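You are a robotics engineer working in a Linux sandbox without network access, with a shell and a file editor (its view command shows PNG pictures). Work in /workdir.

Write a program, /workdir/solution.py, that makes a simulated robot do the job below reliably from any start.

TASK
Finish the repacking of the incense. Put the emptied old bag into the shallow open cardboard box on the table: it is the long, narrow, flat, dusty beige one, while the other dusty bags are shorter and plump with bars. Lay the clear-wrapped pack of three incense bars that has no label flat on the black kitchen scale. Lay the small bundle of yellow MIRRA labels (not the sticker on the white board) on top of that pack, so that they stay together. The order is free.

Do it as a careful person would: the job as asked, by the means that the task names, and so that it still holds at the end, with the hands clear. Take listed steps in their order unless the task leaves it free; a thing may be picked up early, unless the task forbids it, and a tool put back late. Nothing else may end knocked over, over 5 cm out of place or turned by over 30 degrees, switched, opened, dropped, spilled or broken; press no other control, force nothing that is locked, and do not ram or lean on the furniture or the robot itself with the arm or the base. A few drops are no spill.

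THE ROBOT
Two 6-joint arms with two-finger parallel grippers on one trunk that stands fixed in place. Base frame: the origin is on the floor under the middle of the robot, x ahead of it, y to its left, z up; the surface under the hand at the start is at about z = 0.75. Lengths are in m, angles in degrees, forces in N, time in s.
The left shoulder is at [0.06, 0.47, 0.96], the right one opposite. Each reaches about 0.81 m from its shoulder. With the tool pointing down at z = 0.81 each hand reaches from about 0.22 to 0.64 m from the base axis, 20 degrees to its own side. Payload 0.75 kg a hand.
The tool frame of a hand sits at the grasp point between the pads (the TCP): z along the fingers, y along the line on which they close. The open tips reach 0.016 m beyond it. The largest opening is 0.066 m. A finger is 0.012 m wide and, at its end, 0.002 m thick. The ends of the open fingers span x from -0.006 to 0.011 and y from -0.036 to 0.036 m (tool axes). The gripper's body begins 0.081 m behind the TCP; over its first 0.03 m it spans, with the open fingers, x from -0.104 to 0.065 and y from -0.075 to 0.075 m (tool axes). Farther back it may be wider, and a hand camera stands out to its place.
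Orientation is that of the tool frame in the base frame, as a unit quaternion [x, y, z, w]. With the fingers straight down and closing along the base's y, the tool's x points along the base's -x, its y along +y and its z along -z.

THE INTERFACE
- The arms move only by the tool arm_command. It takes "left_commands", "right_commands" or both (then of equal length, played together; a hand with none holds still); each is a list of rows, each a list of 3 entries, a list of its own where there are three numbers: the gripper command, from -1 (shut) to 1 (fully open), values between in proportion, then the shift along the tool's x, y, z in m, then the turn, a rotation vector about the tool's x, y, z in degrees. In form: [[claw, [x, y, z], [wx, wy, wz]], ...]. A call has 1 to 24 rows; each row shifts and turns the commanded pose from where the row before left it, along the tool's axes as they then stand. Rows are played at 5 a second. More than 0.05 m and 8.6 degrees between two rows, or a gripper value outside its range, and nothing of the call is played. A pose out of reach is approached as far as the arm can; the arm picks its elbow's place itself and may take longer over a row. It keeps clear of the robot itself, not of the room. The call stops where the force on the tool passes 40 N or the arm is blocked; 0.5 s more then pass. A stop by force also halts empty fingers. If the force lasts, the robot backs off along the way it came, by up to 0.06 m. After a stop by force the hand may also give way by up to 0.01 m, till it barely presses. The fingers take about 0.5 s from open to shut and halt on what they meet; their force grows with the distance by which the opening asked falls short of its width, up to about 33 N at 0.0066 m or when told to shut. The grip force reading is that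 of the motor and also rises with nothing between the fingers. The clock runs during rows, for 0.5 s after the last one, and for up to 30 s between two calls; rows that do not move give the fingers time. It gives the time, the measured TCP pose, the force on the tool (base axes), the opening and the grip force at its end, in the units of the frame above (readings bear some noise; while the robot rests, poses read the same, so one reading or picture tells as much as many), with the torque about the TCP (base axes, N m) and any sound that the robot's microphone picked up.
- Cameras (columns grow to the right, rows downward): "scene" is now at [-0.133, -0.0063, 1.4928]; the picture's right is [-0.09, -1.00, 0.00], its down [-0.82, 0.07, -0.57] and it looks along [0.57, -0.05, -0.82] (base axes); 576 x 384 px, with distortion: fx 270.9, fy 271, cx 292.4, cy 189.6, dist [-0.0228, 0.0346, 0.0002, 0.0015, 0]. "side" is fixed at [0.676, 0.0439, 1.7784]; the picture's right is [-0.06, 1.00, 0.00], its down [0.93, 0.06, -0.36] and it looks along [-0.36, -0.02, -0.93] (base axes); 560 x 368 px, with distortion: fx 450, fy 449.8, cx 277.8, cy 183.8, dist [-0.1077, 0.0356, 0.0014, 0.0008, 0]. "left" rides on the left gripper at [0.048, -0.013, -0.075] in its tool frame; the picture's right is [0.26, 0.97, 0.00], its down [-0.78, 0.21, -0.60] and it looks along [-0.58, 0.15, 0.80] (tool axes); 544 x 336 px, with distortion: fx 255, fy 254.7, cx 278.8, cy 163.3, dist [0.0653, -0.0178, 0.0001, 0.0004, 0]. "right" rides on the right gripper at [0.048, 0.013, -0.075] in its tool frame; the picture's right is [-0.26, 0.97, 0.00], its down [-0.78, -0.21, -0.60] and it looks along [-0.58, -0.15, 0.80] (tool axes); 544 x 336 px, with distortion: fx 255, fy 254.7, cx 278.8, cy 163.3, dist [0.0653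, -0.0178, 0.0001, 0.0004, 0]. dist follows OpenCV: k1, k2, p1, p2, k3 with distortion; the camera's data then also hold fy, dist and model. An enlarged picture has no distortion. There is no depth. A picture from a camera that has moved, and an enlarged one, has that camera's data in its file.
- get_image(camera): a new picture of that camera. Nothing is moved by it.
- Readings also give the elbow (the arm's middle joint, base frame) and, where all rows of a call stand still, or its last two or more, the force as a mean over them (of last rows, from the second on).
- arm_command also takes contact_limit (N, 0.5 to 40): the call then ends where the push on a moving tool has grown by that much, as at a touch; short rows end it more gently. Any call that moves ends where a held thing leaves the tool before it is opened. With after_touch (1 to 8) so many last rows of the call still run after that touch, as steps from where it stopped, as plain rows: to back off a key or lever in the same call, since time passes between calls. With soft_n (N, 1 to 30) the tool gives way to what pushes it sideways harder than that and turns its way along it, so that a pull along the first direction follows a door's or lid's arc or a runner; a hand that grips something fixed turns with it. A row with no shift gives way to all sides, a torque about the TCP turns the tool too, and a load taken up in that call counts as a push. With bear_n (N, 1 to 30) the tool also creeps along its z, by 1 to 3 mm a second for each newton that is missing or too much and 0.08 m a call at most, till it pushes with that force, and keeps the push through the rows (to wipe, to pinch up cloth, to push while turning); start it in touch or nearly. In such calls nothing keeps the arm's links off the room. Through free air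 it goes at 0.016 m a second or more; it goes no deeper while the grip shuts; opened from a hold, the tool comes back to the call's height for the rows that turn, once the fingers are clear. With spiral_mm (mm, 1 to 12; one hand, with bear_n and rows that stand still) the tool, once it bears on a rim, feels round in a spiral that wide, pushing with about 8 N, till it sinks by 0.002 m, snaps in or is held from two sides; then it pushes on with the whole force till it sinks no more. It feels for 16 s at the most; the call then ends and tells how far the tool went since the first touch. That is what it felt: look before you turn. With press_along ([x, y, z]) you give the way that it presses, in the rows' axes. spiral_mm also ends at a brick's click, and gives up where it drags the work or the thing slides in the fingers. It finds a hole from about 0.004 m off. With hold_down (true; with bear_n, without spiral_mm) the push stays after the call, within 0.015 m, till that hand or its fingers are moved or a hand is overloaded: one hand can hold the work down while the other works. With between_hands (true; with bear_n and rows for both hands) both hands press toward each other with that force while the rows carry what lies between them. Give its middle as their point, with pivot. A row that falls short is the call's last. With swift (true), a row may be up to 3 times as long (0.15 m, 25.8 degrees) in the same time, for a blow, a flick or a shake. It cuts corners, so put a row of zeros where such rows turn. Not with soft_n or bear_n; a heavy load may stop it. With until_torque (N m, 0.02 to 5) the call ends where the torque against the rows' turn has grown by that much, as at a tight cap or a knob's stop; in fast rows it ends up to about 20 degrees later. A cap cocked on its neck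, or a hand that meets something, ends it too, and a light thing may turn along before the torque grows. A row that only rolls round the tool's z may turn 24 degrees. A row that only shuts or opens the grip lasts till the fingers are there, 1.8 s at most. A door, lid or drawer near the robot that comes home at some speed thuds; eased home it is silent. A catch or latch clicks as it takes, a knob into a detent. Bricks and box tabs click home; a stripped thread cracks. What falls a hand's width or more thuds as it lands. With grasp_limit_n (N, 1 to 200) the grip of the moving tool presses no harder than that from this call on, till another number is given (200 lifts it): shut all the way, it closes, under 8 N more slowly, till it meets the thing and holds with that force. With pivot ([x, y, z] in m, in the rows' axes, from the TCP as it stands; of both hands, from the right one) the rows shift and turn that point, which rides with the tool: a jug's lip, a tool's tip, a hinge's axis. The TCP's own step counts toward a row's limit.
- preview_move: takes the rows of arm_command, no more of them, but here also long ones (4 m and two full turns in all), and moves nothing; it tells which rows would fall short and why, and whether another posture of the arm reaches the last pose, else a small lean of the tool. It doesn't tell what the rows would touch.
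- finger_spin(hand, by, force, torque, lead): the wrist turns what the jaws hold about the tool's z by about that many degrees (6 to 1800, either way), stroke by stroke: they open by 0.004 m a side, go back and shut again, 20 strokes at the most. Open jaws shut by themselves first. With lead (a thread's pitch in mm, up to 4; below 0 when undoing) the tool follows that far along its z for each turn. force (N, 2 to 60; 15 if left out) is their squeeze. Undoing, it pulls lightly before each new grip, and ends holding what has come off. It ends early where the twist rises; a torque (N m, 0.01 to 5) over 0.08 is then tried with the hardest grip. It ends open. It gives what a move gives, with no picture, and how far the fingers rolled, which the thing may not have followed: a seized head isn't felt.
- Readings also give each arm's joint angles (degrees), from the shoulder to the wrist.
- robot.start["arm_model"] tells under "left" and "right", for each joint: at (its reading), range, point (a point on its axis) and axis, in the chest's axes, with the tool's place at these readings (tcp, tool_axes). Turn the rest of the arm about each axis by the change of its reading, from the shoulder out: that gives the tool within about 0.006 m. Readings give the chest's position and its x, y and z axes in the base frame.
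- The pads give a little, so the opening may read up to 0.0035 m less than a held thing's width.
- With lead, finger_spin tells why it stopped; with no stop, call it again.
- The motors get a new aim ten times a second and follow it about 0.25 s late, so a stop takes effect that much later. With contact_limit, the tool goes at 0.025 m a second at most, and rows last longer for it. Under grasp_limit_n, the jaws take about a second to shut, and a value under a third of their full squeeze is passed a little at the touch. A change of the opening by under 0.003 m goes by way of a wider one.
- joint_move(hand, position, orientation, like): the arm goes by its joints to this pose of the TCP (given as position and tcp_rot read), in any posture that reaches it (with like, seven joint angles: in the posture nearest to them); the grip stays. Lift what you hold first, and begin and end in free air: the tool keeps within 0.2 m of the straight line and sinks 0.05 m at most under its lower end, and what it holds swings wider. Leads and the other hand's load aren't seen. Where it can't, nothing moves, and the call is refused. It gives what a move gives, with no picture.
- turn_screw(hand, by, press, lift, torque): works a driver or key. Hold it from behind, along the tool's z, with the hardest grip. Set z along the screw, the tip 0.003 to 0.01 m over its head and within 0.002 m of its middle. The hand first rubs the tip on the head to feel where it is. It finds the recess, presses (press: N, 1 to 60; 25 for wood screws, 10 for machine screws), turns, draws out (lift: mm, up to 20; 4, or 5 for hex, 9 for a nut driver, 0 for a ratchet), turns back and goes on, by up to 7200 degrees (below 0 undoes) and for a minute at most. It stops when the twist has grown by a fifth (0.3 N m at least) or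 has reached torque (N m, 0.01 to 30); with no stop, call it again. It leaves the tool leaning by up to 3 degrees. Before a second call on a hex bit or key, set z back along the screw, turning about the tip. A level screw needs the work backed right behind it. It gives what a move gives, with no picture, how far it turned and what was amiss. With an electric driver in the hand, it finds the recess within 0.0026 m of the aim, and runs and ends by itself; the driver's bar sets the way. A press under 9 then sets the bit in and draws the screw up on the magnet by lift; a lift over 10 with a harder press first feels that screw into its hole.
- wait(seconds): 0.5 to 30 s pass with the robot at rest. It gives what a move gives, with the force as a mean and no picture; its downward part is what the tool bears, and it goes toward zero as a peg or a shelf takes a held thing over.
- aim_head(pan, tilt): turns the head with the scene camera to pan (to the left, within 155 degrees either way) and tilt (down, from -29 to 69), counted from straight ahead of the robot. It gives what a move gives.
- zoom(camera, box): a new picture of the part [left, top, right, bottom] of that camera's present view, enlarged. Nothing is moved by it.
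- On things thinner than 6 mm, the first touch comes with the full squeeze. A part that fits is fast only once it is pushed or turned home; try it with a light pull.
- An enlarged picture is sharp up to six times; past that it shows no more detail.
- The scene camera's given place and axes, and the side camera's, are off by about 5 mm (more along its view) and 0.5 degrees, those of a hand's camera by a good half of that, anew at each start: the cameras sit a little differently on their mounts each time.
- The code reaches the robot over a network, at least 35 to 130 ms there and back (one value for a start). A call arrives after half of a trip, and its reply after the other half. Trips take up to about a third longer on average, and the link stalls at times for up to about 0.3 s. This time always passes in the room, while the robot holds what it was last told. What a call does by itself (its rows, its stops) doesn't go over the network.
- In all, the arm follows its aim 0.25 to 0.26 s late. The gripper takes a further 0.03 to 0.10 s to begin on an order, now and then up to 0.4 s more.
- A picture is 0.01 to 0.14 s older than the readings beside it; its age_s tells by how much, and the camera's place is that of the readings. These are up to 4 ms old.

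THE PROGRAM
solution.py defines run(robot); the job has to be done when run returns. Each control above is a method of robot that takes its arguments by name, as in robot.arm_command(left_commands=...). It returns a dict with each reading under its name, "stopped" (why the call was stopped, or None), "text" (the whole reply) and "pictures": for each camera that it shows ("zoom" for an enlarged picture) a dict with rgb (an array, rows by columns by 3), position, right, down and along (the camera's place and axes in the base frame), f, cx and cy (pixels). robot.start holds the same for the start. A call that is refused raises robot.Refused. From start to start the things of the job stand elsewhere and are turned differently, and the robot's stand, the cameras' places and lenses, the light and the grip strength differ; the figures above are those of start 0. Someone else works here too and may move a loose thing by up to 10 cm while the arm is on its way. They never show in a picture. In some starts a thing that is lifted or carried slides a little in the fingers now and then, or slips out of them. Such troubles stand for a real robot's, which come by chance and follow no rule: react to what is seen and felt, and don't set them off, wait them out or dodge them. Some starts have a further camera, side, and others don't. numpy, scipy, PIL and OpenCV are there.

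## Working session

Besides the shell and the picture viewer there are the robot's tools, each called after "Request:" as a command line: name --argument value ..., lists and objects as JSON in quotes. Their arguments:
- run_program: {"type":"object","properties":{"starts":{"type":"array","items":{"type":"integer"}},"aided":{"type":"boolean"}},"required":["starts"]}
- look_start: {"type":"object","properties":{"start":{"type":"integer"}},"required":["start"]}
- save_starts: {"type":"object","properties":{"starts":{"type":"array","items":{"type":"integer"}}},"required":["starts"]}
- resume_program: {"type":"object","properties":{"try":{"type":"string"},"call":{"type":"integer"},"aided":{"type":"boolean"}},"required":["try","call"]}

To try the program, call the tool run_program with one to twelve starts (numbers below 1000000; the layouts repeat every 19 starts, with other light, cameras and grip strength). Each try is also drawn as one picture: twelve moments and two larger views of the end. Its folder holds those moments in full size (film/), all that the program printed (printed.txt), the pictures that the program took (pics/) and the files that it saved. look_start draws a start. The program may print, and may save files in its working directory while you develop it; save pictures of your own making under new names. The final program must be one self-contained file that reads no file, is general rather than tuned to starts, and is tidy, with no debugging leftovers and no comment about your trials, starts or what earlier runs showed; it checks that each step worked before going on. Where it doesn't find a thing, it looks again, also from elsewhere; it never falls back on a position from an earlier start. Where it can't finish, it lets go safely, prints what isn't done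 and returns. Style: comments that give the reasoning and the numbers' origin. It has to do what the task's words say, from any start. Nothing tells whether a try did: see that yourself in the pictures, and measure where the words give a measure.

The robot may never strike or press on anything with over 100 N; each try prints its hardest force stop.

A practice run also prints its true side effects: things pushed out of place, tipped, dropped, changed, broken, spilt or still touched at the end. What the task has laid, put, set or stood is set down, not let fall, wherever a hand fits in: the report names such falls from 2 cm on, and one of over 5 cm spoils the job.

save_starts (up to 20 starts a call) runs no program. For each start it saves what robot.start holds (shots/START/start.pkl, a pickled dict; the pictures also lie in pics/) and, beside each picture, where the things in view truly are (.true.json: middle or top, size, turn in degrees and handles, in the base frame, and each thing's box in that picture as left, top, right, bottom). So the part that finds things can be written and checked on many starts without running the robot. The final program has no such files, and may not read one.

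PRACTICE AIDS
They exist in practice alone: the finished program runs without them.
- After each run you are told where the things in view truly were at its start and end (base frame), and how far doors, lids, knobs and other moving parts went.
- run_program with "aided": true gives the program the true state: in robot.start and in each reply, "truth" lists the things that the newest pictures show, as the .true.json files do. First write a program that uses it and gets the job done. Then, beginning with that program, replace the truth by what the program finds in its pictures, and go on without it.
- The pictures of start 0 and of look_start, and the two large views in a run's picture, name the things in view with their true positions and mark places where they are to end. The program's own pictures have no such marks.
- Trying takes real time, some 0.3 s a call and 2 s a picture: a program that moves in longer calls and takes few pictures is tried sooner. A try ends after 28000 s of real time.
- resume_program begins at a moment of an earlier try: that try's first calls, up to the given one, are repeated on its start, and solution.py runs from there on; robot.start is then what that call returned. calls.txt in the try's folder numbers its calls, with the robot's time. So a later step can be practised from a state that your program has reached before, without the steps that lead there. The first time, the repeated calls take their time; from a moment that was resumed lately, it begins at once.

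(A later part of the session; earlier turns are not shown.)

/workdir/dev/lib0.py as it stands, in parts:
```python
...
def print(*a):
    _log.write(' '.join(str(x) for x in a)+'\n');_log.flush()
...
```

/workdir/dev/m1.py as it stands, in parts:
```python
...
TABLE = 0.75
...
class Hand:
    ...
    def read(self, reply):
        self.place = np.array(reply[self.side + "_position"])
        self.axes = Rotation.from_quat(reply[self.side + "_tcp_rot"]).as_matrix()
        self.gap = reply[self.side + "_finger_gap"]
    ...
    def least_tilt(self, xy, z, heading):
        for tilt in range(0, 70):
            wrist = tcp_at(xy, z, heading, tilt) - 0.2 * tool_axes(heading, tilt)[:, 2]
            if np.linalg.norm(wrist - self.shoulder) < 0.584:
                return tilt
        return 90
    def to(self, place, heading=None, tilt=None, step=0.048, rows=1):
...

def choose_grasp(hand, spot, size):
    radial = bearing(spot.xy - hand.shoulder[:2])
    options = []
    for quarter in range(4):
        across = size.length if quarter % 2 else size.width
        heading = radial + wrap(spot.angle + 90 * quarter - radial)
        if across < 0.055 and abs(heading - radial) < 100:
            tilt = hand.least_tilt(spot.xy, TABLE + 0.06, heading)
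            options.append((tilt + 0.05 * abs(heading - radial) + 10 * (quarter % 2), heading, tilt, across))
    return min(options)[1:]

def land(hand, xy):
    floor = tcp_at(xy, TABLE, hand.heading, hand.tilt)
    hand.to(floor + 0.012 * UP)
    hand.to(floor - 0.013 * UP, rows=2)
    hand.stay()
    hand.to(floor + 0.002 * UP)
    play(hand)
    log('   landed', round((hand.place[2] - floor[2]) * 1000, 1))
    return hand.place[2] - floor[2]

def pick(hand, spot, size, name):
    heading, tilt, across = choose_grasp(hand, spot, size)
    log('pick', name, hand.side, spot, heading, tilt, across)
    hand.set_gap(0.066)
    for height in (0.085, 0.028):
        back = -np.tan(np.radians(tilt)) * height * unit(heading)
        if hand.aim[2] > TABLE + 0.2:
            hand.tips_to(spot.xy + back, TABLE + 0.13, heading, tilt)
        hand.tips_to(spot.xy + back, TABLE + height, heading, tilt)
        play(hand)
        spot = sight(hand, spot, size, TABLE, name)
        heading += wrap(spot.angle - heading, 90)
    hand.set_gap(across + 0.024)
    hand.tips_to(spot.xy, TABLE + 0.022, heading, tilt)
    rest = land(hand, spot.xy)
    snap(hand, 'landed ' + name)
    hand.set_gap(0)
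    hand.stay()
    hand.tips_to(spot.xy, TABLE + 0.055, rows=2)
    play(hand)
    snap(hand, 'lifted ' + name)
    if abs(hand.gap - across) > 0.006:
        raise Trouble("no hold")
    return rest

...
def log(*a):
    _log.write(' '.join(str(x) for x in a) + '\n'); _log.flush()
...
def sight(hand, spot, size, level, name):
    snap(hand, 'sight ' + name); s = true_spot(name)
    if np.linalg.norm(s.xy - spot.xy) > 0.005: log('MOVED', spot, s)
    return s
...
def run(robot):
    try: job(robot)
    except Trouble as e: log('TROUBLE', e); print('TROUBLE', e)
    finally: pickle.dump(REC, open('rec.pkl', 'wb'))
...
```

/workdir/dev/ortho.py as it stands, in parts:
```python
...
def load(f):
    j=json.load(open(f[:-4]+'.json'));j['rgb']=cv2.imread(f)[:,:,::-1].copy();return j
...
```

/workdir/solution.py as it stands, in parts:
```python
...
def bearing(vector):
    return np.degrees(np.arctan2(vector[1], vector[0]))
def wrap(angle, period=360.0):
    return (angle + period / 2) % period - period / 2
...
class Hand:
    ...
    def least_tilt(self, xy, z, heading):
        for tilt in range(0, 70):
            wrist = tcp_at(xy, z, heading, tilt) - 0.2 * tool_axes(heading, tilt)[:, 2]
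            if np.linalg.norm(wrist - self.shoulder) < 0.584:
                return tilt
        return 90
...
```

```bash
cd /workdir; cat > /tmp/t/a.py <<'EOF'
import sys,pickle,numpy as np,json,glob,os
os.chdir('/tmp/t')
sys.path.insert(0,'/workdir');sys.path.insert(0,'/workdir/dev')
import solution as S
class F:pass
for n in range(100,119):
    f=F();f.start=pickle.load(open(f'/workdir/shots/{n}/start.pkl','rb'));T={}
    for g in glob.glob(f'/workdir/shots/{n}/pics/*.true.json'):
        for it in json.load(open(g))['things']:T[it['name']]=it
    t=T['bundle of mirra labels'];xy=np.array(t['centre'][:2]);out=[]
    for side in('right','left'):
        h=S.Hand(f,side);rad=S.bearing(xy-h.shoulder[:2])
        for q in range(4):
            hd=rad+S.wrap(t['yaw']+90+90*q-rad)
            if abs(hd-rad)<90:out.append((side[0],'W' if q%2 else 'n',int(hd-rad),h.least_tilt(xy,0.75,hd),h.least_tilt(xy,0.81,hd)))
    print(n,xy,out)
print(json.dumps(f.start['arm_model']['right'])[:1800])
EOF
python3 /tmp/t/a.py
```

```text
100 [ 0.626 -0.117] [('r', 'n', -30, 29, 29), ('r', 'W', 59, 90, 90), ('l', 'n', 47, 90, 90), ('l', 'W', -42, 90, 90)]
101 [ 0.561 -0.073] [('r', 'n', -3, 16, 17), ('r', 'W', 86, 90, 90), ('l', 'n', 82, 90, 90), ('l', 'W', -7, 49, 48)]
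102 [ 0.545 -0.071] [('r', 'n', -18, 14, 15), ('r', 'W', 71, 90, 90), ('l', 'W', -20, 48, 47), ('l', 'n', 69, 90, 90)]
103 [0.46  0.035] [('r', 'W', -14, 18, 19), ('r', 'n', 75, 90, 90), ('l', 'n', -5, 3, 4), ('l', 'W', 84, 90, 90)]
104 [ 0.622 -0.085] [('r', 'n', 46, 51, 48), ('r', 'W', -43, 45, 44), ('l', 'n', -54, 90, 90), ('l', 'W', 35, 90, 90)]
105 [ 0.544 -0.059] [('r', 'W', -25, 16, 17), ('r', 'n', 64, 90, 50), ('l', 'n', -27, 48, 47), ('l', 'W', 62, 90, 90)]
106 [ 0.457 -0.076] [('r', 'n', -39, 0, 0), ('r', 'W', 50, 0, 0), ('l', 'W', -31, 32, 32), ('l', 'n', 58, 90, 90)]
107 [0.617 0.122] [('r', 'n', -57, 90, 90), ('r', 'W', 32, 90, 90), ('l', 'n', 20, 23, 23), ('l', 'W', -69, 90, 90)]
108 [ 0.59  -0.117] [('r', 'n', -16, 16, 17), ('r', 'W', 73, 90, 90), ('l', 'n', 64, 90, 90), ('l', 'W', -25, 90, 90)]
109 [ 0.584 -0.116] [('r', 'W', -74, 90, 90), ('r', 'n', 15, 15, 16), ('l', 'n', -81, 90, 90), ('l', 'W', 8, 90, 90)]
110 [ 0.638 -0.105] [('r', 'n', 55, 90, 90), ('r', 'W', -34, 37, 37), ('l', 'n', -47, 90, 90), ('l', 'W', 42, 90, 90)]
111 [ 0.63  -0.118] [('r', 'W', -17, 26, 27), ('r', 'n', 72, 90, 90), ('l', 'n', -30, 90, 90), ('l', 'W', 59, 90, 90)]
112 [ 0.626 -0.227] [('r', 'n', 57, 19, 20), ('r', 'W', -32, 11, 12), ('l', 'n', -48, 90, 90), ('l', 'W', 41, 90, 90)]
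113 [ 0.619 -0.182] [('r', 'n', -11, 13, 14), ('r', 'W', 78, 90, 90), ('l', 'W', -24, 90, 90), ('l', 'n', 65, 90, 90)]
114 [ 0.555 -0.006] [('r', 'n', 76, 90, 90), ('r', 'W', -13, 28, 29), ('l', 'n', -16, 31, 32), ('l', 'W', 73, 90, 90)]
115 [0.474 0.001] [('r', 'n', 65, 42, 40), ('r', 'W', -24, 14, 15), ('l', 'n', -17, 13, 14), ('l', 'W', 72, 90, 90)]
116 [0.502 0.008] [('r', 'n', -60, 90, 56), ('r', 'W', 29, 23, 23), ('l', 'n', 33, 19, 20), ('l', 'W', -56, 34, 34)]
117 [ 0.52  -0.014] [('r', 'n', -8, 19, 19), ('r', 'W', 81, 90, 90), ('l', 'n', 82, 90, 90), ('l', 'W', -7, 24, 25)]
118 [ 0.513 -0.093] [('r', 'n', -38, 3, 4), ('r', 'W', 51, 3, 5), ('l', 'W', -37, 90, 65), ('l', 'n', 52, 90, 90)]
{"at": [50.19, 7.54, 0.0, 75.42, -0.02, 97.65, 50.14], "range": [[-175.0, 175.0], [-104.0, 70.0], [0.0, 0.0], [2.0, 178.0], [-175.0, 175.0], [-105.0, 126.0], [-175.0, 175.0]], "point": [[0.06, -0.47, -0.048], [0.06, -0.47, 0.0], [0.06, -0.47, 0.0], [0.123, -0.3944, 0.2896], [0.2501, -0.242, 0.3141], [0.3136, -0.1657, 0.3264], [0.3129, -0.1666, 0.2216]], "axis": [[0.0, 0.0, 1.0], [-0.7682, 0.6402, 0.0], [0.0, 0.0, 0.0], [-0.7682, 0.6402, 0.0], [0.6354, 0.7624, 0.1226], [-0.7681, 0.6403, -0.0004], [-0.0065, -0.0083, -0.9999]], "slides": [false, false, false, false, false, false, false], "tcp": [0.3124, -0.1674, 0.1267], "tool_axes": [[-1.0, 0.0, 0.0057], [-0.0001, 1.0, -0.0083], [-0.0057, -0.0083, -0.9999]]}
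```

```bash
cd /workdir; python3 - <<'EOF'
s=open('dev/m1.py').read()
old=s[s.index("def choose_grasp"):s.index("def land")]
new='''def choose_grasp(hand, spot, size):
    radial = bearing(spot.xy - hand.shoulder[:2])
    options = []
    for quarter in range(4):
        across = size.length if quarter % 2 else size.width
        off = wrap(spot.angle + 90 * quarter - radial)
        if across < 0.055 and abs(off) < 100:
            for skew in (0, 7, 14):
                heading = radial + off - np.sign(off) * skew
                tilt = max(hand.least_tilt(spot.xy, z, heading) for z in (TABLE, TABLE + 0.06))
                cost = tilt + 0.05 * abs(off) + 10 * (quarter % 2) + 0.6 * skew
                options.append((cost, heading, tilt, across))
    return min(options)[1:]

'''
s=s.replace(old,new)
s=s.replace('''        spot = sight(hand, spot, size, TABLE, name)
        heading += wrap(spot.angle - heading, 90)
''','''        seen = sight(hand, spot, size, TABLE, name)
        heading += wrap(seen.angle - spot.angle, 180)
        spot = seen
''')
open('dev/m1.py','w').write(s)
EOF
cp dev/m1.py solution.py; cat > dev/fake.py <<'EOF'
import sys,pickle,numpy as np,json,glob,os
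os.makedirs('/tmp/t',exist_ok=True);os.chdir('/tmp/t')
sys.path.insert(0,'/workdir');sys.path.insert(0,'/workdir/dev')
import solution as S
from scipy.spatial.transform import Rotation as Ro
class Fake:
    def __init__(s,n):
        s.start=pickle.load(open(f'/workdir/shots/{n}/start.pkl','rb'));T={}
        for f in glob.glob(f'/workdir/shots/{n}/pics/*.true.json'):
            for it in json.load(open(f))['things']:T[it['name']]=it
        s.start['truth']=list(T.values());s.r=dict(s.start);s.r['stopped']=None;s.r['pictures']=dict(s.start['pictures'],zoom=s.start['pictures']['scene']);s.t=0
    def arm_command(s,**kw):
        for h in('left','right'):
            rows=kw.get(h+'_commands')
            if not rows:continue
            assert len(rows)<=24
            p=np.array(s.r[h+'_position']);R=Ro.from_quat(s.r[h+'_tcp_rot'])
            for g,d,w in rows:
                assert np.linalg.norm(d)<=0.05 and np.linalg.norm(w)<=8.6,(d,w)
                p=p+R.apply(d);R=R*Ro.from_rotvec(w,degrees=True)
            s.r[h+'_position']=p;s.r[h+'_tcp_rot']=R.as_quat();s.r[h+'_finger_gap']=(g+1)*0.033 if g>-1 else s.w(s.r[h+'_finger_gap']);n=len(rows)
        s.t+=n*.2+.65;s.r['time']=round(s.t,1);return s.r
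    def w(s,g):return 0.048 if g>0.065 else 0.034 if g>0.055 else g
    def aim_head(s,**k):return s.r
    get_image=zoom=aim_head
for n in range(100,112):
    f=Fake(n);S.run(f);print(n,f.t)
os.system('grep -E "^(pick|bag)" log.txt | cut -c1-200; tail -22 log.txt | cut -c1-130')
EOF
python3 dev/fake.py
```

```text
100 45.49999999999999
101 46.099999999999994
102 44.9
103 44.9
104 45.900000000000006
105 45.099999999999994
106 45.29999999999999Traceback (most recent call last):
  File "/workdir/dev/fake.py", line 27, in <module>
    f=Fake(n);S.run(f);print(n,f.t)
              ~~~~~^^^
  File "/workdir/solution.py", line 259, in run
    try: job(robot)
         ~~~^^^^^^^
  File "/workdir/solution.py", line 287, in job
    rest = pick(right, lab, LABELS, 'labels')
  File "/workdir/solution.py", line 135, in pick
    hand.tips_to(spot.xy + back, TABLE + 0.13, heading, tilt)
    ~~~~~~~~~~~~^^^^^^^^^^^^^^^^^^^^^^^^^^^^^^^^^^^^^^^^^^^^^
  File "/workdir/solution.py", line 73, in tips_to
    self.to(tcp_at(xy, z, heading, tilt), heading, tilt, **pace)
    ~~~~~~~^^^^^^^^^^^^^^^^^^^^^^^^^^^^^^^^^^^^^^^^^^^^^^^^^^^^^
  File "/workdir/solution.py", line 63, in to
    for pose in np.linspace([*self.aim, self.heading, self.tilt], [*place, heading, tilt], count + 1)[1:]:
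                ~~~~~~~~~~~^^^^^^^^^^^^^^^^^^^^^^^^^^^^^^^^^^^^^^^^^^^^^^^^^^^^^^^^^^^^^^^^^^^^^^^^^^
    y = _nx.arange(
        ~~~~~~~~~~^
        0, num, dtype=dt, device=device
        ^^^^^^^^^^^^^^^^^^^^^^^^^^^^^^^
    ).reshape((-1,) + (1,) * ndim(delta))
    ^
numpy._core._exceptions._ArrayMemoryError: Unable to allocate 205. PiB for an array with shape (28919903021283468,) and data type float64
```

```bash
cd /workdir; sed -i 's/        return 90$/        return 70/' dev/m1.py; cp dev/m1.py solution.py; python3 dev/fake.py
```

```text
pick pack right Spot(xy=array([ 0.36 , -0.135]), angle=184.0) 3.999999999999993 0 0.049
pick labels right Spot(xy=array([ 0.626, -0.117]), angle=1.0) 1.0 29 0.034
bag [0.4181 0.0582] 5.453918888591256 0 (1.01, 0.1, 0.2)
pick pack right Spot(xy=array([ 0.384, -0.078]), angle=156.0) -24.000000000000014 0 0.049
pick labels right Spot(xy=array([ 0.561, -0.073]), angle=35.0) 34.99999999999999 17 0.034
bag [0.4181 0.0582] 5.453918888591256 0 (1.04, 0.1, 0.2)
pick pack right Spot(xy=array([ 0.403, -0.077]), angle=36.0) 35.999999999999986 0 0.049
pick labels right Spot(xy=array([ 0.545, -0.071]), angle=201.0) 20.999999999999964 15 0.034
bag [0.4181 0.0582] 5.453918888591256 0 (0.98, 0.13, 0.2)
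pick pack right Spot(xy=array([ 0.417, -0.047]), angle=187.0) 7.0 0 0.049
pick labels right Spot(xy=array([0.46 , 0.035]), angle=-53.0) 36.99999999999999 19 0.048
bag [0.4181 0.1082] 5.4539188885912555 0 (1.01, 0.14, 0.21)
pick pack right Spot(xy=array([ 0.375, -0.096]), angle=88.0) 88.0 0 0.049
pick labels right Spot(xy=array([ 0.622, -0.085]), angle=81.0) 67.0 35 0.034
bag [0.4181 0.0582] 5.453918888591256 0 (1.04, 0.07, 0.18)
pick pack right Spot(xy=array([ 0.394, -0.082]), angle=61.0) 60.99999999999999 0 0.049
pick labels right Spot(xy=array([ 0.544, -0.059]), angle=-75.0) 15.000000000000014 17 0.048
bag [0.4181 0.0582] 5.453918888591256 0 (1.01, 0.1, 0.22)
pick pack right Spot(xy=array([ 0.404, -0.146]), angle=182.0) 2.000000000000014 0 0.049
pick labels right Spot(xy=array([ 0.457, -0.076]), angle=185.0) 5.000000000000007 0 0.034
bag [0.4181 0.0582] 5.453918888591256 0 (1.01, 0.1, 0.2)
pick pack right Spot(xy=array([0.379, 0.015]), angle=159.0) -21.00000000000002 1 0.049
pick labels left Spot(xy=array([0.617, 0.122]), angle=-11.0) -10.99999999999999 23 0.034
pick labels right Spot(xy=array([0.617, 0.122]), angle=-11.0) -11.000000000000007 70 0.034
bag [0.4681 0.2082] 5.453918888591252 0 (1.04, 0.1, 0.2)
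pick pack right Spot(xy=array([ 0.361, -0.134]), angle=6.0) 6.0 0 0.049
pick labels right Spot(xy=array([ 0.59 , -0.117]), angle=17.0) 17.000000000000007 17 0.034
bag [0.4181 0.0582] 5.453918888591256 0 (0.98, 0.13, 0.2)
pick pack right Spot(xy=array([ 0.45 , -0.063]), angle=261.0) 81.00000000000003 0 0.049
pick labels right Spot(xy=array([ 0.584, -0.116]), angle=230.0) 50.00000000000003 16 0.034
bag [0.4181 0.0582] 5.453918888591256 0 (1.01, 0.14, 0.21)
pick pack right Spot(xy=array([ 0.454, -0.057]), angle=52.0) 52.00000000000001 0 0.049
pick labels right Spot(xy=array([ 0.638, -0.105]), angle=88.0) -1.999999999999993 37 0.048
bag [0.4681 0.1082] 5.453918888591257 0 (1.04, 0.07, 0.18)
pick pack right Spot(xy=array([ 0.438, -0.093]), angle=-16.0) -16.000000000000007 0 0.049
pick labels right Spot(xy=array([ 0.63 , -0.118]), angle=-76.0) 13.999999999999996 27 0.048
bag [0.4681 0.0582] 5.453918888591258 4 (1.01, 0.1, 0.22)
bag [0.4681 0.0582] 5.453918888591258 4 (1.01, 0.1, 0.22)
l t=30.7 p=[0.4695 0.0583 0.8767] err=[0. 0. 0.] h=5 a=4 F=[-0.4, -0.4, -0.7] gap=0.066 
l t=31.7 p=[0.4695 0.0583 0.8017] err=[0. 0. 0.] h=5 a=4 F=[-0.4, -0.4, -0.7] gap=0.052 
l t=33.4 p=[0.4695 0.0583 0.7687] err=[0. 0. 0.] h=5 a=4 F=[-0.4, -0.4, -0.7] gap=0.052 
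   landed 2.0
l t=34.6 p=[0.4745 0.0588 0.8167] err=[0. 0. 0.] h=5 a=4 F=[-0.4, -0.4, -0.7] gap=0.052 
l t=37.2 p=[0.6293 0.0943 1.0291] err=[0. 0. 0.] h=-39 a=45 F=[-0.4, -0.4, -0.7] gap=0.052 
     W1 empty dusty bag [0.554, 0.067, 0.756] [[0.704, 0.057, 0.753], [0.7, 0.104, 0.753], [0.401, 0.073, 0.752], [0.406, 0.031, 0
     W1 open order box [0.468, 0.226, 0.787] -89.0 None
l t=38.9 p=[0.5159 0.1873 1.0269] err=[ 0. -0.  0.] h=-39 a=5 F=[-0.4, -0.4, -0.7] gap=0.052 
     W2 empty dusty bag [0.554, 0.067, 0.756] [[0.704, 0.057, 0.753], [0.7, 0.104, 0.753], [0.401, 0.073, 0.752], [0.406, 0.031, 0
     W2 open order box [0.468, 0.226, 0.787] -89.0 None
l t=39.9 p=[0.5014 0.199  0.966 ] err=[ 0. -0.  0.] h=-39 a=0 F=[-0.4, -0.4, -0.7] gap=0.052 
     W3 empty dusty bag [0.554, 0.067, 0.756] [[0.704, 0.057, 0.753], [0.7, 0.104, 0.753], [0.401, 0.073, 0.752], [0.406, 0.031, 0
     W3 open order box [0.468, 0.226, 0.787] -89.0 None
l t=42.0 p=[0.4236 0.2619 0.781 ] err=[ 0. -0.  0.] h=-39 a=0 F=[-0.4, -0.4, -0.7] gap=0.052 
     W5 empty dusty bag [0.554, 0.067, 0.756] [[0.704, 0.057, 0.753], [0.7, 0.104, 0.753], [0.401, 0.073, 0.752], [0.406, 0.031, 0
     W5 open order box [0.468, 0.226, 0.787] -89.0 None
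l t=44.0 p=[0.4466 0.2433 0.966 ] err=[ 0. -0.  0.] h=-39 a=0 F=[-0.4, -0.4, -0.7] gap=0.066 
     end empty dusty bag [0.554, 0.067, 0.756] [[0.704, 0.057, 0.753], [0.7, 0.104, 0.753], [0.401, 0.073, 0.752], [0.406, 0.031, 
     end open order box [0.468, 0.226, 0.787] -89.0 None
l t=45.9 p=[0.3  0.45 1.08] err=[ 0. -0.  0.] h=0 a=0 F=[-0.4, -0.4, -0.7] gap=0.066 
100 45.49999999999999
101 46.099999999999994
102 44.9
103 44.9
104 45.900000000000006
105 45.099999999999994
106 45.29999999999999
107 66.55000000000001
108 44.9
109 45.49999999999999
110 46.1
111 45.89999999999999
```

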